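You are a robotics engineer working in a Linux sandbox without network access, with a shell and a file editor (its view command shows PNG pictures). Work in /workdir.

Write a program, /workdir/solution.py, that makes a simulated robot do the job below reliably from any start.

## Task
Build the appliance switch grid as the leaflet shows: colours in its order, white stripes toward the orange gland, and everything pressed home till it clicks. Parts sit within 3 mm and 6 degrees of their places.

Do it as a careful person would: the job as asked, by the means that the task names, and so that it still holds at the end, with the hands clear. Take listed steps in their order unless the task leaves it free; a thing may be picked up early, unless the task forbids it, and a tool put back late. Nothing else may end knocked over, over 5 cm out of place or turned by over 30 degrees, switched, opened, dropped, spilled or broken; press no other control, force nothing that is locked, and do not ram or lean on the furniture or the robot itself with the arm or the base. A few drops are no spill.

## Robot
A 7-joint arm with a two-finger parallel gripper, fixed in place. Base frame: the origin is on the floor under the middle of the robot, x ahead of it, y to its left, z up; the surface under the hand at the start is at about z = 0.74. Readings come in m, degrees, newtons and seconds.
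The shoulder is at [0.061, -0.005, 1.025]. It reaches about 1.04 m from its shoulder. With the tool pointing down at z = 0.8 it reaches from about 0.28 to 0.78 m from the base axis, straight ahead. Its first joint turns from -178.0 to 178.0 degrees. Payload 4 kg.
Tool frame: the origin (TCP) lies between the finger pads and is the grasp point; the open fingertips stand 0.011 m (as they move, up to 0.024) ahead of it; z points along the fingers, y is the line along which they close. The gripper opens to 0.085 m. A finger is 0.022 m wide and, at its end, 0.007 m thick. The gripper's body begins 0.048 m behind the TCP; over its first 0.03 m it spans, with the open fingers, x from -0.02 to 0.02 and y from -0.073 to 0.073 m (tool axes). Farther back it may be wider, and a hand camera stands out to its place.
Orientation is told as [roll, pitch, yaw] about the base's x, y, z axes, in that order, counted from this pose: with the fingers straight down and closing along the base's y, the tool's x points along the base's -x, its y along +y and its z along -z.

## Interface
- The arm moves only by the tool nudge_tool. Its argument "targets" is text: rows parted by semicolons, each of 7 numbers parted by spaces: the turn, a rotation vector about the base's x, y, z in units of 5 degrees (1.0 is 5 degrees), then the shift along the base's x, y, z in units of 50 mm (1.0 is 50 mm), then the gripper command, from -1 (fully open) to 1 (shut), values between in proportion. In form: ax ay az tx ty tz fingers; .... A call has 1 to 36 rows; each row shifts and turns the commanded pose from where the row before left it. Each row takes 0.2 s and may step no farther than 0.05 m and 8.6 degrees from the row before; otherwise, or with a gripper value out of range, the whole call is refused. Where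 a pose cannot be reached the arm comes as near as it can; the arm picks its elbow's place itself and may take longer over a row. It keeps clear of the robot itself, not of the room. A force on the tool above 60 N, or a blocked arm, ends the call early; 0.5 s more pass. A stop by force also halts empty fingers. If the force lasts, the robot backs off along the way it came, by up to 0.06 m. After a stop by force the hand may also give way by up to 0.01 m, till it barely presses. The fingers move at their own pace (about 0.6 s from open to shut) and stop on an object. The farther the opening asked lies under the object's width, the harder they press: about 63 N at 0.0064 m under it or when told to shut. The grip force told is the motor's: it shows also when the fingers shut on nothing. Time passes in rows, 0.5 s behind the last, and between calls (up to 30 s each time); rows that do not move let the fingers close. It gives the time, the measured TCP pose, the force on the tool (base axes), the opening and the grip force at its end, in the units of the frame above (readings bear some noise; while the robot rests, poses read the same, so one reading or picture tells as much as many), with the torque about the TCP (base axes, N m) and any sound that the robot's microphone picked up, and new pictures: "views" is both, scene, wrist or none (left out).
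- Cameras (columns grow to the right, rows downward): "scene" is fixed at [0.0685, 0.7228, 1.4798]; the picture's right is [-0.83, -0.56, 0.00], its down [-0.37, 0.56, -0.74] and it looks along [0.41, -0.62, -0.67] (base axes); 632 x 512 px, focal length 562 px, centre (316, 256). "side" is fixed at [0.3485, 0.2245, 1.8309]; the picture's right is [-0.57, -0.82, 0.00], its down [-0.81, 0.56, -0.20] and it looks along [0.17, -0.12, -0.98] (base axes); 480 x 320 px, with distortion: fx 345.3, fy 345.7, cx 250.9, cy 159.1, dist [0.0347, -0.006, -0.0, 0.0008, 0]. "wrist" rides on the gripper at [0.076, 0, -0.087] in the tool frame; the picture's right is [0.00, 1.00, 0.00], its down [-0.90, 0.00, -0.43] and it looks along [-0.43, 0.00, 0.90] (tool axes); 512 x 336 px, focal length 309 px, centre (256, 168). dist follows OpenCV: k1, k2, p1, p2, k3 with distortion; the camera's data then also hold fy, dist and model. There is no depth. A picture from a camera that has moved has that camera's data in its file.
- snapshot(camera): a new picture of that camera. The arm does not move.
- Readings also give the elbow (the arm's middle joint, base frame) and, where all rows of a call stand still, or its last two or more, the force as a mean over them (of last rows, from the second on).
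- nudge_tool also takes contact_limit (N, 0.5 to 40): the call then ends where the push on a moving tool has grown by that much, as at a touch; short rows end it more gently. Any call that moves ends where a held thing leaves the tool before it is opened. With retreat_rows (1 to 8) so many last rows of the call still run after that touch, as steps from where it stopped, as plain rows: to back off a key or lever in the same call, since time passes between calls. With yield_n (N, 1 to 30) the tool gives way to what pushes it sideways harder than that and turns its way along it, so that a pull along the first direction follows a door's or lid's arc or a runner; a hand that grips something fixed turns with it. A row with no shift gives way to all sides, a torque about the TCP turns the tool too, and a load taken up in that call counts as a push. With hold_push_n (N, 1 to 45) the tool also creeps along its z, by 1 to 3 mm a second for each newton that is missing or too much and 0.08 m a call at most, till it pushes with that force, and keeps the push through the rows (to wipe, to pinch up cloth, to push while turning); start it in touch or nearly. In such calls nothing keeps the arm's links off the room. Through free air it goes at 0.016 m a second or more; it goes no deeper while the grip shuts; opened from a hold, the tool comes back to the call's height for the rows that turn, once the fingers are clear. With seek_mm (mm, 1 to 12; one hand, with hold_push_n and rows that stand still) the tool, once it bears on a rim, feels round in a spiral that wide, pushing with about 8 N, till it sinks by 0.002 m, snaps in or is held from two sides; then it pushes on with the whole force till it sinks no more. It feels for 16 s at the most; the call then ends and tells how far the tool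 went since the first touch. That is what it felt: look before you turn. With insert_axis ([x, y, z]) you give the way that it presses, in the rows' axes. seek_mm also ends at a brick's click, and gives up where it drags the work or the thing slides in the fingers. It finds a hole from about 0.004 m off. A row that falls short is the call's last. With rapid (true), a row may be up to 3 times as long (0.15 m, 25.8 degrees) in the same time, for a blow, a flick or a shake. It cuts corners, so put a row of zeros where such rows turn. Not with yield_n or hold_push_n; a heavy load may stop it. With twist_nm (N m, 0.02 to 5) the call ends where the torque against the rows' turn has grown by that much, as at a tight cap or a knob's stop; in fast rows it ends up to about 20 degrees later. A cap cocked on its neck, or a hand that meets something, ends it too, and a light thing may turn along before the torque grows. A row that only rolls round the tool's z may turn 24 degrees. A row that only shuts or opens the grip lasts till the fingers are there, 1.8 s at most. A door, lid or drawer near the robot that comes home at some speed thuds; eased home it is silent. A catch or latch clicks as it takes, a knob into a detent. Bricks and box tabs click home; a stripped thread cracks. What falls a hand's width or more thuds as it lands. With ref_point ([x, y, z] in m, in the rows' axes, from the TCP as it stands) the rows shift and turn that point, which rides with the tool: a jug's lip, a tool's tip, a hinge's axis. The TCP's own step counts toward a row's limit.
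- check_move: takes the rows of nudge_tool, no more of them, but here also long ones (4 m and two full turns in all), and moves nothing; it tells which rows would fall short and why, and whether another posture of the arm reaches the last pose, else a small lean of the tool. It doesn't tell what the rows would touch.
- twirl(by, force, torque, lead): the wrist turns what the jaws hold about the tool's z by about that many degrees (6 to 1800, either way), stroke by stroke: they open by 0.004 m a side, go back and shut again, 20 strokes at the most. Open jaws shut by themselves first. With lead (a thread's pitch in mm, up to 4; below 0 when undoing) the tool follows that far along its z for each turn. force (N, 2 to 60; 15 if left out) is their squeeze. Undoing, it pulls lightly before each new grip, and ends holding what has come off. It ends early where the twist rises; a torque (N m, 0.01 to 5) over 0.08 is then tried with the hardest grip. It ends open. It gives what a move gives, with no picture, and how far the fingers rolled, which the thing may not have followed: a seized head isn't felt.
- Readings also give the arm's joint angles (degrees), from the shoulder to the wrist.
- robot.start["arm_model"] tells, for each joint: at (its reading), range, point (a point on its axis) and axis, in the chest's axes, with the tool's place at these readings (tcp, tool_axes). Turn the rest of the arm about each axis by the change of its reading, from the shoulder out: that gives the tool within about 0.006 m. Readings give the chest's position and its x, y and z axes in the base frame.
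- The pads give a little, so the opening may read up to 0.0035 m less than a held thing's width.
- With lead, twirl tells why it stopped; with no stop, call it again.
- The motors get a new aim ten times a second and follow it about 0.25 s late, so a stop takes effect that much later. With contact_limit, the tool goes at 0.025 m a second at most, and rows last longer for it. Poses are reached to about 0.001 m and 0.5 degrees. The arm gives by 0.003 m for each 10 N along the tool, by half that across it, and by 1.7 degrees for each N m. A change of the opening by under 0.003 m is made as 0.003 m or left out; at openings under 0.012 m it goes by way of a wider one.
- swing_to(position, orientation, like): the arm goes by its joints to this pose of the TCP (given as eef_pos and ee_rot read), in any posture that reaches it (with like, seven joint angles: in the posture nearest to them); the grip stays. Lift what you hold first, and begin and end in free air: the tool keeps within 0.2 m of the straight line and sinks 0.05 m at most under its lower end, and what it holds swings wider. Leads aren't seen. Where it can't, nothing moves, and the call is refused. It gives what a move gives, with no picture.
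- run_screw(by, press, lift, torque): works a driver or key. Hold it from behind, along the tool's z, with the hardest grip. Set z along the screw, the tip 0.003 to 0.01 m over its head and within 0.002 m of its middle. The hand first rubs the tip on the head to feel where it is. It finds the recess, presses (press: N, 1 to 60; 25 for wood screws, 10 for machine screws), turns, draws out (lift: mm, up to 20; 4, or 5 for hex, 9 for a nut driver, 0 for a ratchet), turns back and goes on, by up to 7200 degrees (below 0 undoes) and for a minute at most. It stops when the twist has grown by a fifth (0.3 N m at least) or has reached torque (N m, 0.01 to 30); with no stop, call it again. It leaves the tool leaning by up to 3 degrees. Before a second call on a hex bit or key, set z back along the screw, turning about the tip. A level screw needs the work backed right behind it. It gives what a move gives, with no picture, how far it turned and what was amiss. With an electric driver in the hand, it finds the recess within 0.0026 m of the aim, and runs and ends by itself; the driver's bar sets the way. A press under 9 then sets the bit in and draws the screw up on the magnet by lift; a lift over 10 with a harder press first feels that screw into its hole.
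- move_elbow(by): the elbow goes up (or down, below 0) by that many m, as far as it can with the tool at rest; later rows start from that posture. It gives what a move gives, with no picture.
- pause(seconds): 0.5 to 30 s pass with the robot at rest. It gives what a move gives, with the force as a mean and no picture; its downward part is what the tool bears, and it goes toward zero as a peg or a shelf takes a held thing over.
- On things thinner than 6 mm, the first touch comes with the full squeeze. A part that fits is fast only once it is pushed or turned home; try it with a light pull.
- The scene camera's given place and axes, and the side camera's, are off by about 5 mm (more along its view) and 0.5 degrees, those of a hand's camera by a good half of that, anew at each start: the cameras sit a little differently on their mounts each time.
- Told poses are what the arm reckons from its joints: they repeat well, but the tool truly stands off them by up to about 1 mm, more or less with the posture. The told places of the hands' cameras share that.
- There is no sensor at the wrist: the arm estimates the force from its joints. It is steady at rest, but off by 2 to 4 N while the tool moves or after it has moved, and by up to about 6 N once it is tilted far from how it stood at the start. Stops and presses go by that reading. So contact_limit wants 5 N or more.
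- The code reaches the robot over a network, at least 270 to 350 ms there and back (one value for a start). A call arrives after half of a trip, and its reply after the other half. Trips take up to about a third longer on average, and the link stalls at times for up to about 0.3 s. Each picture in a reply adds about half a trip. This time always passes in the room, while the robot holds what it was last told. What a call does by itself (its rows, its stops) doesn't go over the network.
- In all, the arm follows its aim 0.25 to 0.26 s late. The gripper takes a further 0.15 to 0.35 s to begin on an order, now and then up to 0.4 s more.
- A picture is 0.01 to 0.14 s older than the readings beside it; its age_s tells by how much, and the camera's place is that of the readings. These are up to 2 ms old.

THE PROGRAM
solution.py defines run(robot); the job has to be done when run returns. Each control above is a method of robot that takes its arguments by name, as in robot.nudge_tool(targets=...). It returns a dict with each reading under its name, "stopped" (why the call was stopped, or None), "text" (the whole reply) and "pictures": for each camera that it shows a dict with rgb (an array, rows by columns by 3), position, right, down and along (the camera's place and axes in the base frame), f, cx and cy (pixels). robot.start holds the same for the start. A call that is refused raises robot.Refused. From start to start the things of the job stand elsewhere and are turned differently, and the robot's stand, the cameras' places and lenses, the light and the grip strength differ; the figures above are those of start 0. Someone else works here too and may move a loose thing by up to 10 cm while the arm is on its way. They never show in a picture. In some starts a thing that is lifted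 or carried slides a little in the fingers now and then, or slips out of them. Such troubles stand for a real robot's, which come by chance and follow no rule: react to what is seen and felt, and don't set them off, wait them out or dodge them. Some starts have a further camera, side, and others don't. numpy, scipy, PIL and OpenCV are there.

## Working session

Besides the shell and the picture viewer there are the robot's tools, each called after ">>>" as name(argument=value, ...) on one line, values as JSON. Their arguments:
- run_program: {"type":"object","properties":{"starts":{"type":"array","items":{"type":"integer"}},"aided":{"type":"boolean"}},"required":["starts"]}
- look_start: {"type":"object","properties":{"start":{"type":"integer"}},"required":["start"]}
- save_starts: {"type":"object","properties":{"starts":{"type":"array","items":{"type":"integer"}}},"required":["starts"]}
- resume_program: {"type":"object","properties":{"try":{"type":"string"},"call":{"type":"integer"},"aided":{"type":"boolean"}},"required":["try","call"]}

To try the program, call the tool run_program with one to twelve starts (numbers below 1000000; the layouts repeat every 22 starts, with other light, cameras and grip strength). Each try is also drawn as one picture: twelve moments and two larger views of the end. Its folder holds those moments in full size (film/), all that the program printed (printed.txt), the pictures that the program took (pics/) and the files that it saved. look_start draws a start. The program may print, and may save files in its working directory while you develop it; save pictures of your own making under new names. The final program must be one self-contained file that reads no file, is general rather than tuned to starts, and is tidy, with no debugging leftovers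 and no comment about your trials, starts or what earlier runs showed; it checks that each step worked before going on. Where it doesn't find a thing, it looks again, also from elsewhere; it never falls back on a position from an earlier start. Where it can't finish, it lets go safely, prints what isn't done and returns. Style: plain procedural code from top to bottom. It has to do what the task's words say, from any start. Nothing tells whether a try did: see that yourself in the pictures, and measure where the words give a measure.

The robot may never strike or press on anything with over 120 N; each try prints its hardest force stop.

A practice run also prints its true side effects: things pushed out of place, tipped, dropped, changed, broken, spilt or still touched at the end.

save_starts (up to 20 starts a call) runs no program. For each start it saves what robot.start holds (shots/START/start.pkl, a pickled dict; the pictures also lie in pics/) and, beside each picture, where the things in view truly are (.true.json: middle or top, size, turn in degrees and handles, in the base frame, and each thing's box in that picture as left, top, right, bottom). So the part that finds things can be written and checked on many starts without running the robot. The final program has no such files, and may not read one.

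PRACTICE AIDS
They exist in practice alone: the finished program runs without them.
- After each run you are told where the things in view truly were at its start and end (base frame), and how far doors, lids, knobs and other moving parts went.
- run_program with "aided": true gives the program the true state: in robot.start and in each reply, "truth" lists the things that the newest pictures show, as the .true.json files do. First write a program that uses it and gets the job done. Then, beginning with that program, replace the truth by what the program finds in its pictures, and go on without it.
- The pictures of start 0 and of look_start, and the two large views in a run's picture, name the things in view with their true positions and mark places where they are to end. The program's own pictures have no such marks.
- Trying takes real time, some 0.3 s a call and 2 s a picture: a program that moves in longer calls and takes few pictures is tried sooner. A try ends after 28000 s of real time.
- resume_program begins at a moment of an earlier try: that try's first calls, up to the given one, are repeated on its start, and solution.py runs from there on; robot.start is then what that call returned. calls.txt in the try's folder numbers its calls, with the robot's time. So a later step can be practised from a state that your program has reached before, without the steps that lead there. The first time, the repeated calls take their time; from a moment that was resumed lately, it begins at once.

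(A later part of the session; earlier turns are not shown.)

```bash
cd /workdir; python3 ev.py 33 | sed -e 's/| \[[0-9]* ho\] last look 0.[89] 0.[56] //g' | cut -c1-2300
```

```text
== 033_start101 [0 ] inject [(7, 'travel', 0.52), (12, 'travel', 0.3), (14, 'travel', 0.45)] | [53 ] fuses [0.42 0.91 0.43 0.16] | [95 fr] slide grey frame [0.85 0.47 0.74] [0.02 -0.07 0.] 45 | [105 fr] slide grey frame [0.87 0.45 0.74] [0.02 -0.07 0.] 45 | [115 fr] slide grey frame [0.9 0.43 0.74] [0.02 -0.07 0.] 45 | [124 fr] Stopped: a grey frame cannot be gripped.  | [125 fr] 2 picks, real 253
== 033_start19 [0 ] inject [(11, 'travel', 0.21), (12, 'travel', 0.35), (19, 'travel', 0.24)] | [55 ] fuses [0.47 1.28 0.5 0.16] | [111 sw] load 0.8 [1.0 -0.1 0.5] [0. -4.2 -0.1] | [125 sw] green switch SLIP | switch 4 picks | [262 sw] red switch SLIP | [317 ho] white holder SLIP | [335 ho] touch at 22.6 [0.7 0.4] | [485 fu] brown fuse SLIP | [489 fu] in rack 0.4 | [491 fu] in rack 0.3 | [501 fu] study 0.53 -0.07 0.75 m0.4 | [507 fu] study 0.67 -0.12 0.76 m1.6 | [507 fu] brown fuse 0.67 -0.12 0.76 tilt 180 merit 1.55 grip 6 0 0.0 final | [533 fu] brown fuse SLIP | [537 fu] in rack 0.3 | [539 fu] in rack 0.3 | [547 fu] study 0.64 -0.16 0.74 m1.5 | [547 fu] brown fuse 0.64 -0.16 0.74 tilt 90 merit 1.54 grip 6 0 0.08 0.57 -0.13 0.74 90 0 | [568 fu] study 0.56 -0.14 0.74 m1.5 | [568 fu] brown fuse 0.56 -0.14 0.74 tilt 90 merit 1.48 grip 6 25 3.96 0.56 -0.14 0.74 0 65 | [588 fu] study 0.56 -0.14 0.75 m1.4 | [588 fu] brown fuse 0.56 -0.14 0.75 tilt 180 merit 1.45 grip 6 0 0.0 final | fuse 4 picks | [763 pl] white plate SLIP | [778 pl] study 0.58 0.46 0.77 m1.5 | [778 pl] white plate 0.58 0.46 0.77 tilt 12 merit 1.54 grip 61 7 1.14 0.34 0.46 0.74 0 5 | [788 pl] white plate SLIP | [816 pl] switch grid is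 built. | [817 pl] 38 picks, real 1776
== 033_start202 [0 ] inject [] | [249 sw] load 0.6 [1.0 0.0 0.1] [0. -12.6 0.0] | [279 sw] stripe 0.4 | [322 ho] touch at 21.4 [0.5 -0.5] | [344 ho] white holder SLIP | [378 ho] touch at 21.0 [0.6 0.0] | [392 ho] last look 0.1 0.0 | [693 pl] switch grid is built. | [694 pl] 33 picks, real 1455
== 033_start23 [0 ] inject [(4, 'travel', 0.21), (11, 'travel', 0.39), (12, 'travel', 0.49), (14, 'travel', 0.29), (16, 'travel', 0.54), (19, 'travel', 0.53)] | [93 fr] click@47 | [153 sw] blue switch SLIP | [306 ho] unwound [20.5, 79.8, 117.8, 88.4, 101.0, -117.6, -175.7] | [308 ho] unwound [20.3, 77.2, 118.3, 87.4, 102.7, -118.0, -175.3] | [310 ho] unwound [20.5, 73.8, 117.5, 85.8, 105.6, -117.5, -175.2] | [312 ho] unwound [20.4, 72.7, 117.9, 85.1, 106.5, -118.0, -175.2] | [315 ho] unwound [-45.2, 40.8, 24.6, 68.3, 112.4, -106.5, -59.7] | [318 ho] unwound [-51.9, 40.0, 11.4, 67.8, 118.7, -101.4, -62.3] | [321 ho] unwound [-57.5, 39.5, 0.2, 67.8, 124.6, -96.9, -64.9] | [324 ho] unwound [-57.1, 39.5, 1.2, 67.8, 124.1, -97.4, -64.9] | [326 ho] unwound [7.9, 77.7, 115.1, 65.7, 91.4, -117.6, -175.7] | [328 ho] unwound [7.8, 74.7, 114.0, 64.4, 94.0, -117.6, -175.5] | [330 ho] unwound [7.8, 73.0, 113.0, 63.6, 95.8, -117.4, -175.2] | [332 ho] unwound [7.5, 71.9, 113.1, 62.1, 96.7, -118.2, -175.2] | [334 ho] unwound [7.7, 70.2, 112.1, 61.7, 98.2, -117.8, -175.4] | [336 ho] unwound [7.8, 68.5, 110.6, 60.9, 100.3, -117.4, -175.2] | [338 ho] unwound [7.5, 67.4, 110.7, 59.9, 100.8, -118.0, -175.5] | [340 ho] unwound [7.1, 65.8, 109.4, 58.7, 102.4, -118.1, -175.4] | [340 ho] Stopped: there is no place to put the white holder down.  | [343 ho] unwound [-54.1, 38.9, 25.0, 71.8, 113.7, -106.6, -57.8] | [346 ho] unwound [-61.6, 37.9, 10.9, 71.2, 120.1, -101.2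, -61.0] | [349 ho] unwound [-66.7, 37.7, 1.4, 71.2, 124.4, -97.5, -63.1] | [352 ho] unwound [-66.4, 37.8, 1.6, 71.0, 124.5, -97.5, -63.0] | [354 ho] unwound [3.8, 77.2, 117.3, 85.6, 101.9, -117.7, -175.6] | [356 ho] unwound [4.0, 74.3, 117.2, 84.4, 104.2, -117.5, -175.3] | [358 ho] unwound [3.6, 73.1, 117.3, 83.2, 105.3, -118.2, -175.4] | [360 ho] unwound [4.3, 71.4, 117.2, 82.9, 107.0, -117.4, -175.1] | [362 ho] unwound [3.8, 70.1, 117.0, 81.7, 107.8, -118.1, -174.8] | [364 ho] unwound [4.1, 68.3, 116.1, 80.7, 109.3, -117.6, -175.6] | [366 ho] unwound [4.3, 67.3, 116.6, 79.6, 110.3, -118.0, -175.5] | [368 ho] unwound [4.3, 65.4, 115.4, 78.7, 111.6, -117.6, -175.6] | [371 ho] unwound [-52.0, 41.5, 22.4, 66.5, 112.9, -106.3, -61.3] | [374 ho] unwound [-57.9, 40.7, 10.3, 66.2, 119.0, -101.2, -63.7] | [377 ho] unwound [-61.
== 033_start37 [0 ] inject [(11, 'travel', 0.43), (13, 'travel', 0.44)] | [147 sw] blue switch SLIP | [199 sw] yellow switch SLIP | [214 sw] study 0.46 -0.27 0.76 m1.8 | [214 sw] yellow switch 0.46 -0.27 0.76 tilt 141 merit 1.78 grip 27 59 8.37 0.46 -0.34 0.75 85 55 | switch 4 picks | [334 ho] white holder SLIP | [419 ho] touch at 22.1 [0.7 -0.0] | [454 ho] white holder SLIP | holder 4 picks | [550 fu] brown fuse SLIP | [554 fu] in rack 0.3 | [556 fu] in rack 0.3 | [564 fu] study 0.62 -0.14 0.74 m1.6 | [564 fu] brown fuse 0.62 -0.14 0.74 tilt 90 merit 1.63 grip 6 30 5.91 0.56 -0.14 0.74 0 60 | [566 fu] last look 0.8 0.6 | [585 fu] study 0.56 -0.14 0.75 m1.4 | [585 fu] brown fuse 0.56 -0.14 0.75 tilt 0 merit 1.4 grip 6 0 0.0 final | [630 fu] black fuse SLIP | [634 fu] in rack 0.3 | [636 fu] in rack 0.3 | [645 fu] study 0.68 -0.11 0.74 m1.6 | [645 fu] black fuse 0.68 -0.11 0.74 tilt 90 merit 1.56 grip 25 5 2.77 0.58 -0.11 0.74 90 5 | [653 fu] load 0.5 [-0.1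 0. -0.1] [0. 0. -0.] | [665 fu] study 0.58 -0.12 0.74 m1.4 | [665 fu] black fuse 0.58 -0.12 0.74 tilt 90 merit 1.43 grip 6 25 3.99 0.58 -0.12 0.74 0 65 | [667 fu] last look 0.8 0.6 | [686 fu] study 0.58 -0.12 0.75 m1.4 | [686 fu] black fuse 0.58 -0.12 0.75 tilt 180 merit 1.45 grip 6 0 0.01 final | fuse 4 picks | [836 pl] switch grid is built. | [837 pl] 40 picks, real 1901
== 033_start40 [0 ] inject [(1, 'travel', 0.23), (12, 'travel', 0.52), (13, 'travel', 0.51), (14, 'travel', 0.13), (19, 'travel', 0.29)] | [65 fr] grey frame SLIP | [132 sw] green switch 0.48 -0.32 0.76 tilt 0 merit 1.43 grip 26 0 0.16 final | [187 sw] blue switch 0.44 0.34 0.76 tilt 0 merit 1.42 grip 26 0 0.16 final | [276 sw] study 0.52 -0.26 0.76 m1.4 | [276 sw] red switch 0.52 -0.26 0.76 tilt 0 merit 1.42 grip 26 0 0.16 final | [433 ho] study 0.36 -0.25 0.75 m1.6 | [433 ho] white holder 0.36 -0.25 0.75 tilt 86 merit 1.57 grip 26 21 1.36 0.5  -0.28 0.76 0 65 | [502 fu] brown fuse SLIP | [507 fu] in rack 0.4 | [511 fu] in rack 0.2 | [520 fu] study 0.69 -0.14 0.74 m1.5 | [520 fu] brown fuse 0.69 -0.14 0.74 tilt 90 merit 1.5 grip 6 25 5.34 0.58 -0.08 0.74 0 65 | [522 fu] last look 0.7 0.6 | [543 fu] study 0.58 -0.07 0.75 m1.0 | [552 fu] study 0.58 -0.07 0.75 m0.9 | [570 fu] study 0.22 -0.42 0.74 m0.6 | [582 fu] study 0.66 0.27 0.74 m0.3 | [592 fu] study 0.28 0.24 0.84 m-0.3 | [601 fu] study 0.45 0.62 0.75 m0.3 | [607 fu] study 0.51 0.77 0.85 m0.1 | [618 fu] study 0.68 0.44 0.76 m0.2 | [628 fu] study 0.88 -0.21 0.75 m0.8 | [676 fu] last look 0.5 1.0 | [696 fu] study 0.44 0.62 0.75 m0.5 | [704 fu] study 0.58 0.47 0.74 m0.6 | [714 fu] study 0.22 -0.42 0.74 m0.6 | [722 fu] study 0.58 -0.08 0.75 m1.0 | [730 fu] study 0.66 0.27 0.74 m0.4 | [742 fu] study 0.28 0.24 0.84 m-0.3 | [755 fu] study 0.65 0.42 0.75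 m1.1 | [808 fu] Stopped: a brown fuse cannot be gripped.  | [809 fu] 27 picks, real 1801
```

```bash
cd /workdir && ls && wc -l src/*.py && cat src/p1.py src/p2.py
```

```text
__pycache__
base.py
bench.py
cs.py
dims.pkl
drops.sh
dv.py
e1.py
e2.py
e3.py
e4.py
e5.py
e6.py
ed.py
ev.py
kin.py
lg.py
m1.py
m2.py
m3.py
m4.py
m5.py
mk.py
mont.py
off.py
old
out.txt
pics
reach.py
runs
sheet.py
shots
sm.sh
solution.py
src
start0
t.py
t0.py
t1.py
t10.py
t11.py
t2.py
t3.py
t4.py
t5.py
t6.py
t7.py
t8.py
t9.py
test_flip.py
top.py
tr.py
v
vis.py
    72 src/dev.py
   194 src/p1.py
   247 src/p2.py
   430 src/p3.py
   448 src/p4.py
   257 src/p5.py
   428 src/p6.py
  2076 total
"""Build the appliance switch grid: frames, switches, fuse holders, fuses, caps, cover plate.

Parts are found by fitting their edges in the hand camera's pictures. Poses are 4 x 4
matrices in the base frame, in metres; the shapes of the parts are written in millimetres.
"""
import contextlib
import functools
import itertools
from types import SimpleNamespace

import cv2
import numpy as np
from numpy.linalg import inv, norm
from scipy.spatial import ConvexHull
from scipy.spatial.transform import Rotation

MM = 0.001
X, Y, Z = np.eye(3)
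TOOL_DOWN = np.diag([-1.0, 1.0, -1.0])
FULL_OPENING = 0.085
APPROACH = 0.045  # the hand takes its last look from this far behind a grip
ROUND = ("fuse", "cap")
SLOTS = (-67.5, -22.5, 22.5, 67.5)  # of the fuse rack, in millimetres

S = SimpleNamespace()  # what the program knows: the robot, its last reply, the things seen


class Stuck(Exception):
    """The job cannot go on; the message says why."""


class Dropped(Exception):
    """The held part has left the fingers."""


# ---------------------------------------------------------------- poses

def pose(R=np.eye(3), p=(0, 0, 0)):
    T = np.eye(4)
    T[:3, :3], T[:3, 3] = R, p
    return T


def turn(axis, degrees=1.0):
    return Rotation.from_rotvec(np.multiply(axis, degrees), degrees=True).as_matrix()


def turn_between(A, B):
    """Rotation vector, in degrees about the base's axes, that takes pose A to pose B."""
    return Rotation.from_matrix(B[:3, :3] @ A[:3, :3].T).as_rotvec(degrees=True)


def moved(T, shift=(0, 0, 0), spin=(0, 0, 0)):
    return pose(turn(spin) @ T[:3, :3], T[:3, 3] + shift)


def apply(T, points):
    return np.asarray(points) @ T[:3, :3].T + T[:3, 3]


def heading(v):
    return np.degrees(np.arctan2(v[1], v[0]))


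def angle(a, b):
    return np.degrees(np.arctan2(norm(np.cross(a, b)), np.dot(a, b)))


def wrapped(degrees):
    return (degrees + 180) % 360 - 180


def apart(A, B):
    return norm(A[:2, 3] - B[:2, 3])


# ---------------------------------------------------------------- shapes: unions of convex solids

def block(xs, ys, zs):
    return np.array([[x, y, z] for x in xs for y in ys for z in zs], float)


def stack(*levels):
    """A centred solid from (half x, half y, z) levels."""
    return np.vstack([block((-x, x), (-y, y), (z,)) for x, y, z in levels])


def lathe(*levels, at=(0, 0), sides=24):
    """A round solid from (radius, z) levels."""
    a = np.arange(sides) * 2 * np.pi / sides
    return np.vstack([np.c_[at[0] + r * np.cos(a), at[1] + r * np.sin(a), np.full(sides, z)] for r, z in levels])


def four_windows(half_length, half_window, ys, zs):
    """The bars and ends around a row of four windows."""
    ends = [-half_length] + [x + s * half_window for x in (-42, -14, 14, 42) for s in (-1, 1)] + [half_length]
    return [block(ends[k:k + 2], ys, zs) for k in range(0, 10, 2)]


def distance_to(shape, points):
    """How far points (in the shape's frame) lie outside it, or a little less; negative inside."""
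    heights = points @ shape.planes[:, :3].T + shape.planes[:, 3]
    return np.maximum.reduceat(heights, shape.first, axis=1).min(axis=1)


def make_shape(solids, spacing):
    """Face planes of the solids, and points along the edges that show on their union."""
    solids = [solid * MM for solid in solids]
    planes, rows = [], []
    for solid in solids:
        hull = ConvexHull(solid)
        planes.append(hull.equations[np.unique(hull.equations.round(5) + 0.0, axis=0, return_index=True)[1]])
        for face, corners in enumerate(hull.simplices):
            for k, other in enumerate(hull.neighbors[face]):
                n1, n2 = hull.equations[face, :3], hull.equations[other, :3]
                if other > face and n1 @ n2 < 0.9999:
                    a, b = solid[np.delete(corners, k)]
                    count = max(1, int(norm(b - a) / MM / spacing))
                    rows += [[a + (b - a) * (i + 0.5) / count, (b - a) / norm(b - a), n1, n2] for i in range(count)]
    corners = np.vstack(solids)
    shape = SimpleNamespace(solids=solids, corners=corners, planes=np.vstack(planes),
                            first=np.cumsum([0] + [len(p) for p in planes[:-1]]),
                            middle=(corners.min(0) + corners.max(0)) / 2, radius=norm(np.ptp(corners, axis=0)) / 2)
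    points, along, n1, n2 = np.array(rows).transpose(1, 0, 2)
    cos = (n1 * n2).sum(1, keepdims=True)
    a, b = [(u - cos * v) / np.maximum(1 - cos ** 2, 0.3) * 0.1 * MM for u, v in ((n1, n2), (n2, n1))]
    shows = sum(distance_to(shape, points + probe) < 0 for probe in (a - b, b - a, a + b)) % 2 == 0
    shape.points, shape.along, shape.n1, shape.n2 = points[shows], along[shows], n1[shows], n2[shows]
    shape.sharp = cos[shows, 0] < 0.9
    return shape


def make_shapes():
    """The kit. The box's gland points along its x; a row of modules runs along a frame's x."""
    both = (-1, 1)
    box = [stack((95, 95, 0), (95, 95, 12)), stack((69.5, 69.5, 12), (69.5, 69.5, 15)),
           lathe((10, 72.5), (10, 93), at=(30, 0), sides=16)[:, ::-1]]
    frame = four_windows(56.7, 11.5, (-21.75, 21.75), (0, 10))
    plate = [stack((73.5, 16, 13), (73.5, 16, 16))]
    flanges = []
    for s in both:
        box += [block((s * 69.5, s * 72.5), (-72.5, 72.5), (12, 51.8)),
                block((-69.5, 69.5), (s * 69.5, s * 72.5), (12, 51.8)),
                block((-69.5, 69.5), (s * 54.9, s * 69.5), (12, 46))]
        box += [lathe((2.4, 46), (2.4, 54), (1.3, 55.5), at=(s * 30, t * 60), sides=12) for t in both]
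        box += [lathe((3.8, 12), (3.8, 13), at=(s * 84, t * 84), sides=12) for t in both]
        frame += [block((-66, 66), (s * 21.75, s * 27), (0, 10)), block((s * 63.3, s * 66), (-21.75, 21.75), (0, 10))]
        frame += [block((s * 56.7, s * 63.3), (t * 3.4, t * 21.75), (0, 10)) for t in both]
        plate += four_windows(73.5, 11.35, (s * 16, s * 44), (13, 16))
        plate += [block((-73.5, 73.5), (s * 44, s * 73.5), (13, 16)),
                  block((s * 70.5, s * 73.5), (-73.5, 73.5), (0, 13)),
                  block((-70.5, 70.5), (s * 70.5, s * 73.5), (0, 13))]
        flanges.append(block((-12.55, 12.55), (s * 13, s * 25.05), (0, 3)))
    body = stack((8.8, 19, -24), (10.75, 21, -22), (10.75, 21, 0))
    switch = [body, *flanges, stack((10.75, 13, 0), (10.75, 13, 12.3), (9.5, 11.8, 13.5)),
              stack((8.25, 9.25, 13), (8.25, 9.25, 15.7))]
    holder = [body, *flanges, stack((10.75, 13.1, 0), (10.75, 13.1, 13.5)), lathe((3.6, 13.2), (3.6, 13.65), sides=12)]
    rack = [stack((90, 14, 0), (90, 14, 9.5))] + [lathe((3.8, 9), (3.8, 10.3), at=(s * 83, 0), sides=12) for s in both]
    return dict(box=make_shape(box, 4), frame=make_shape(frame, 3), plate=make_shape(plate, 4),
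                switch=make_shape(switch, 1.5), holder=make_shape(holder, 1.5), rack=make_shape(rack, 3),
                fuse=make_shape([lathe((3.1, 0), (3.1, 25.3))], 1.5),
                cap=make_shape([lathe((8.3, 0), (8.3, 14.3), (7.4, 15.4))], 1.5),
                stand=make_shape([block((-90, 90), (s * 29, s * 41), (0, 24.5)) for s in both], 8),
                leaflet=make_shape([block((-212, 212), (0, 305), (-2, 0))], 8),
                foot=make_shape([block((-212, 212), (0, 193), (0, 2))], 8))


def tip_ahead(gap):
    """How far the fingertips stand ahead of the TCP at this opening."""
    return np.sqrt(0.05715 ** 2 - (gap / 2 - 0.0055) ** 2) - 0.033


def finger_pads(gap):
    h, tip = gap / 2 / MM, tip_ahead(gap) / MM
    side = [(11, -37.5), (11, -3), (10.1, -0.9), (8, 0)]
    return [np.array([[a * x, s * y, tip + z] for x, z in side for a in (-1, 1) for y in (h, h + 6.6)]) for s in (-1, 1)]


def finger_links(gap):
    h, tip = gap / 2 / MM, tip_ahead(gap) / MM
    solids = []
    for s in (-1, 1):
        solids += [np.vstack([block((-7, 7), (s * (h + 6), s * (h + out)), (tip - back,))
                              for out, back in ((10.5, 4.5), (14, 11), (15, 37))]),
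                   np.vstack([block((-14, 14), (s * h, s * (h + 16)), (tip - 34,)),
                              block((-20, 20), (s * h, s * (h + 30)), (tip - 48,)),
                              block((-20, 20), (s * 5, s * (64 + h / 4.7)), (-52, -80))])]
    return solids


def hand_body():
    """Palm, wrist and the two cameras that stand out on the tool's +x side."""
    return [lathe((44, -78), (44, -150), (50, -170), (50, -340), sides=16),
            block((30, 105), (-25, 25), (-125, -76)), block((30, 85), (-48, 48), (-200, -150))]


# ---------------------------------------------------------------- the arm's reach

def read_arm(start):
    model = start["arm_model"]
    points = np.array(model["point"])
    chest = pose(np.array(start["chest axes"]).T, start["chest position"])
    S.shoulder = apply(chest, [points[0, 0], points[0, 1], points[1, 2]])
    S.upper_arm, S.forearm = norm(points[3] - points[1]), norm(points[5] - points[3])
    S.wrist_length = norm(model["tcp"] - points[5])
    S.joint_range = np.array(model["range"], float)
    S.joint_range[4] = -130, 130  # stay on one side of the wrist's straight position
    S.joint_range[5, 0] = 5


def joints_for(T):
    """Joint angles that reach T with the elbow up, and the degrees to spare at the tightest joint."""
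    wrist = T[:3, 3] - S.wrist_length * T[:3, 2] - S.shoulder
    a, b, c = S.upper_arm, S.forearm, norm(wrist)
    bend = np.arccos(np.clip((c * c - a * a - b * b) / (2 * a * b), -1, 1))
    lean = np.arctan2(norm(wrist[:2]), wrist[2]) - np.arctan2(b * np.sin(bend), a + b * np.cos(bend))
    q1, q2, q4 = heading(wrist), np.degrees(lean), np.degrees(bend)
    R = (turn(Z, q1) @ turn(Y, q2 + q4)).T @ T[:3, :3]
    q = np.array([q1, q2, 0, q4, -heading(R[:, 2]), angle(R[:, 2], Z), heading([R[2, 0], R[2, 1]])])
    spare = np.minimum(q - S.joint_range[:, 0], S.joint_range[:, 1] - q)
    spare[3] = min(spare[3], q4 - 14)
    return q, spare.min()


def pose_at(q):
    upper = turn(Z, q[0]) @ turn(Y, q[1])
    fore = upper @ turn(Y, q[3])
    R = fore @ turn(Z, -q[4]) @ turn(Y, q[5]) @ turn(Z, 180 - q[6])
    return pose(R, S.shoulder + S.upper_arm * upper[:, 2] + S.forearm * fore[:, 2] + S.wrist_length * R[:, 2])


def spare_reach(*poses):
    return min(joints_for(T)[1] for T in poses)


# ---------------------------------------------------------------- room around the hand

def hand_points(gap):
    """Points on the hand at this opening, each with the room that it needs around it."""
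    key = round(gap / MM / 2)
    if key not in S.hand_cache:
        gap = key * 2 * MM
        groups = [(finger_pads(gap), 4, 0), (finger_links(gap)[::2], 6, 0), (finger_links(gap)[1::2], 10, 3),
                  (hand_body(), 16, 8)]
        clouds = [(make_shape(solids, spacing).points, room) for solids, spacing, room in groups]
        S.hand_cache[key] = (np.vstack([c for c, _ in clouds]),
                             np.concatenate([np.full(len(c), room * MM) for c, room in clouds]))
    return S.hand_cache[key]


def room_around(points, needed, things):
    room = np.full(len(points), 0.1)
    for thing in things:
        shape = S.shapes[thing.kind]
        local = apply(inv(thing.T), points)
        near = norm(local - shape.middle, axis=1) < shape.radius + 0.04
        if near.any():
            room[near] = np.minimum(room[near], distance_to(shape, local[near]))
    return (room - needed).min()


def hand_room(H, gap, things, load=None):
    """The room between the hand at H (with its load) and the things, and its height over the bench."""
    points, needed = hand_points(gap)
    if load is not None:
        extra = apply(load.held, S.shapes[load.kind].points[::4])
        points, needed = np.vstack([points, extra]), np.r_[needed, np.zeros(len(extra))]
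    points = apply(H, points)
    return room_around(points, needed, things), (points[:, 2] - needed).min() - S.bench


def others(*left_out):
    return [t for t in S.things if t is not S.load and not any(t is other for other in left_out)]


# ---------------------------------------------------------------- moving

def told_pose():
    R = Rotation.from_euler("xyz", S.reply["ee_rot"], degrees=True).as_matrix()
    return pose(R @ TOOL_DOWN, S.reply["eef_pos"])


def hand():
    """Where the middle between the fingers is, in the frame of the camera's pictures."""
    return moved(told_pose(), S.bias) @ S.hand_offset


def force():
    return np.array(S.reply.get("mean force") or S.reply["wrist_force"])


def line(A, B, step=0.045):
    shift, spin = B[:3, 3] - A[:3, 3], turn_between(A, B)
    count = int(max(norm(shift) / step, norm(spin) / 7.5)) + 1
    return [moved(A, shift * k / count, spin * k / count) for k in range(1, count + 1)]


def send(steps, **options):
    """Move the commanded pose by these (turn, shift) steps."""
    rows = [" ".join(f"{v:.5f}" for v in (*spin / 5, *shift / 0.05, S.fingers)) for spin, shift in steps]
    S.reply = S.robot.nudge_tool(targets=";".join(rows), **options)
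    S.clicks += "heard: snap" in S.reply["text"]
    if S.load is not None and (opening() < 0.002 or "left the tool" in S.reply["text"]):
        S.aim = hand()
        raise Dropped


def nudge(poses, **options):
    """Send the hand through the poses. Tells whether it got to the last one."""
    if S.load is not None:
        S.load.trail.append([T[:3, 3] for T in [S.aim] + poses])
    send([(turn_between(A, B), (B - A)[:3, 3]) for A, B in zip([S.aim] + poses, poses)], **options)
    last, now = poses[-1], hand()
    arrived = not S.reply["stopped"] and norm((now - last)[:3, 3]) < 0.004 and norm(turn_between(last, now)) < 2
    S.aim = last if arrived else now
    return arrived


def follow(waypoints, step=0.045, **options):
    poses = [T for A, B in zip([S.aim] + waypoints, waypoints) for T in line(A, B, step)]
    return all(nudge(poses[k:k + 36], **options) for k in range(0, len(poses), 36))


def finger_command(gap):
    return float(np.clip(1 - 2 * gap / FULL_OPENING, -1, 1))


def set_opening(gap):
    S.fingers = finger_command(gap)
    nudge([S.aim])


def opening():
    return S.reply["finger_gap"]


def over_box(T, margin):
    return np.abs((inv(S.box.T) @ T)[:2, 3]).max() < 0.095 + margin


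def pulled_in(T, radius):
    out = (T[:3, 3] - S.shoulder) * (1, 1, 0)
    return moved(T, -out * max(0, 1 - radius / norm(out)))


def upright(H):
    """The nearest pose with the fingers straight down."""
    return moved(H, spin=Rotation.align_vectors([-Z], [H[:3, 2]])[0].as_rotvec(degrees=True))


def ways(start, goal):
    """Lists of waypoints from the start to the goal. With a load, the hand is best turned while upright."""
    if S.load is not None:
        for radius in (2, 0.56, 0.44, 0.36):
            out, back = upright(pulled_in(start, radius)), upright(pulled_in(goal, radius))
            way = [start, *line(start, out), back, *line(back, goal)]
            if spare_reach(*way[1:-1]) > -2:
                yield way, 0.02 * (radius < 1)
    yield [start, goal], 0
    for radius in (0.56, 0.44, 0.36):
        out, back = pulled_in(start, radius), pulled_in(goal, radius)
        for bends in ([out], [back], [out, back]):
            if spare_reach(*bends) > 0:
                yield [start, *bends, goal], 0.02 * len(bends)


def route(goal):
    """Waypoints to the goal along which the hand and its load stay clear, or None.

    A load is carried around the box, and with the fingers side by side rather than one over the other.
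    """
    start, things = S.aim, others()
    shun_box = S.load is not None and not over_box(start, 0) and not over_box(goal, 0)
    best = 0.6, None
    for way, cost in ways(start, goal):
        qs = [joints_for(T)[0] for T in way]
        qs[0][6] = S.reply["joint angles"][6] + wrapped(qs[0][6] - S.reply["joint angles"][6])
        path = [start]
        for qa, qb, B in zip(qs, qs[1:], way[1:]):
            count = int(np.abs((qb - qa) * (2, 2, 0, 2, 1, 1, 1)).max() / 7) + 1
            path += [pose_at(qa + (qb - qa) * k / count) for k in range(1, count)] + [B]
        if S.load is not None:
            cost += 0.3 * (max(abs(T[2, 1]) for T in path) - abs(start[2, 1]))
            cost += 0.12 * (shun_box and any(over_box(T, 0.01) for T in path))
        if cost > best[0]:
            continue
        heights = []
        for T in path:
            for rise in np.arange(0, 0.3, 0.01):
                room, height = hand_room(moved(T, rise * Z), opening(), things, S.load)
                if room > 0.015 and height > 0.044:
                    break
            heights.append(T[2, 3] + rise)
        rises = [max(heights[max(0, k - 1):k + 2]) - T[2, 3] for k, T in enumerate(path)]
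        path = [moved(T, rise * Z) for T, rise in zip(path, rises)]
        cost += max(rises) + (max(rises) > 0.28) + any(joints_for(T)[0][3] < 8 for T in path)
        if cost < best[0]:
            best = cost, path + [goal]
        if cost < 0.11:
            break
    return best[1]


def raise_elbow():
    """The elbow drifts sideways as the hand turns; bring it back up."""
    before = 180
    while 25 < abs(S.reply["joint angles"][2]) < before - 3 and wrist_bend() > 0:
        before = abs(S.reply["joint angles"][2])
        with contextlib.suppress(S.robot.Refused):
            S.reply = S.robot.move_elbow(by=0.2)


def wrist_bend():
    return S.reply["joint angles"][5]


def unwind():
    """Rise into free air and swing the arm back to its plain posture: elbow up, wrist bent forward."""
    follow([moved(S.aim, 0.1 * Z), pulled_in(moved(S.aim, (S.bench + 0.36 - S.aim[2, 3]) * Z), 0.55)])
    q = [float(heading(S.aim[:3, 3] - S.shoulder)), 15, 0, 85, 0, 40, 0]
    angles = Rotation.from_matrix(pose_at(q)[:3, :3] @ TOOL_DOWN).as_euler("xyz", degrees=True)
    if S.aim[2, 3] > S.bench + 0.25:
        with contextlib.suppress(S.robot.Refused):
            S.reply = S.robot.swing_to(position=pose_at(q)[:3, 3].tolist(), orientation=angles.tolist(), like=q)
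            S.aim = hand()
    dbg("unwound", S.reply["joint angles"])


def travel(goal):
    """Go to the goal through free air. Tells whether the hand got there."""
    for attempt in range(4):
        path = route(goal)
        if path is None:
            return False
        arrived = follow(path)
        if wrist_bend() < -20 or attempt == 2 and not arrived:
            unwind()
        elif arrived:
            return True
        raise_elbow()
    return False
```

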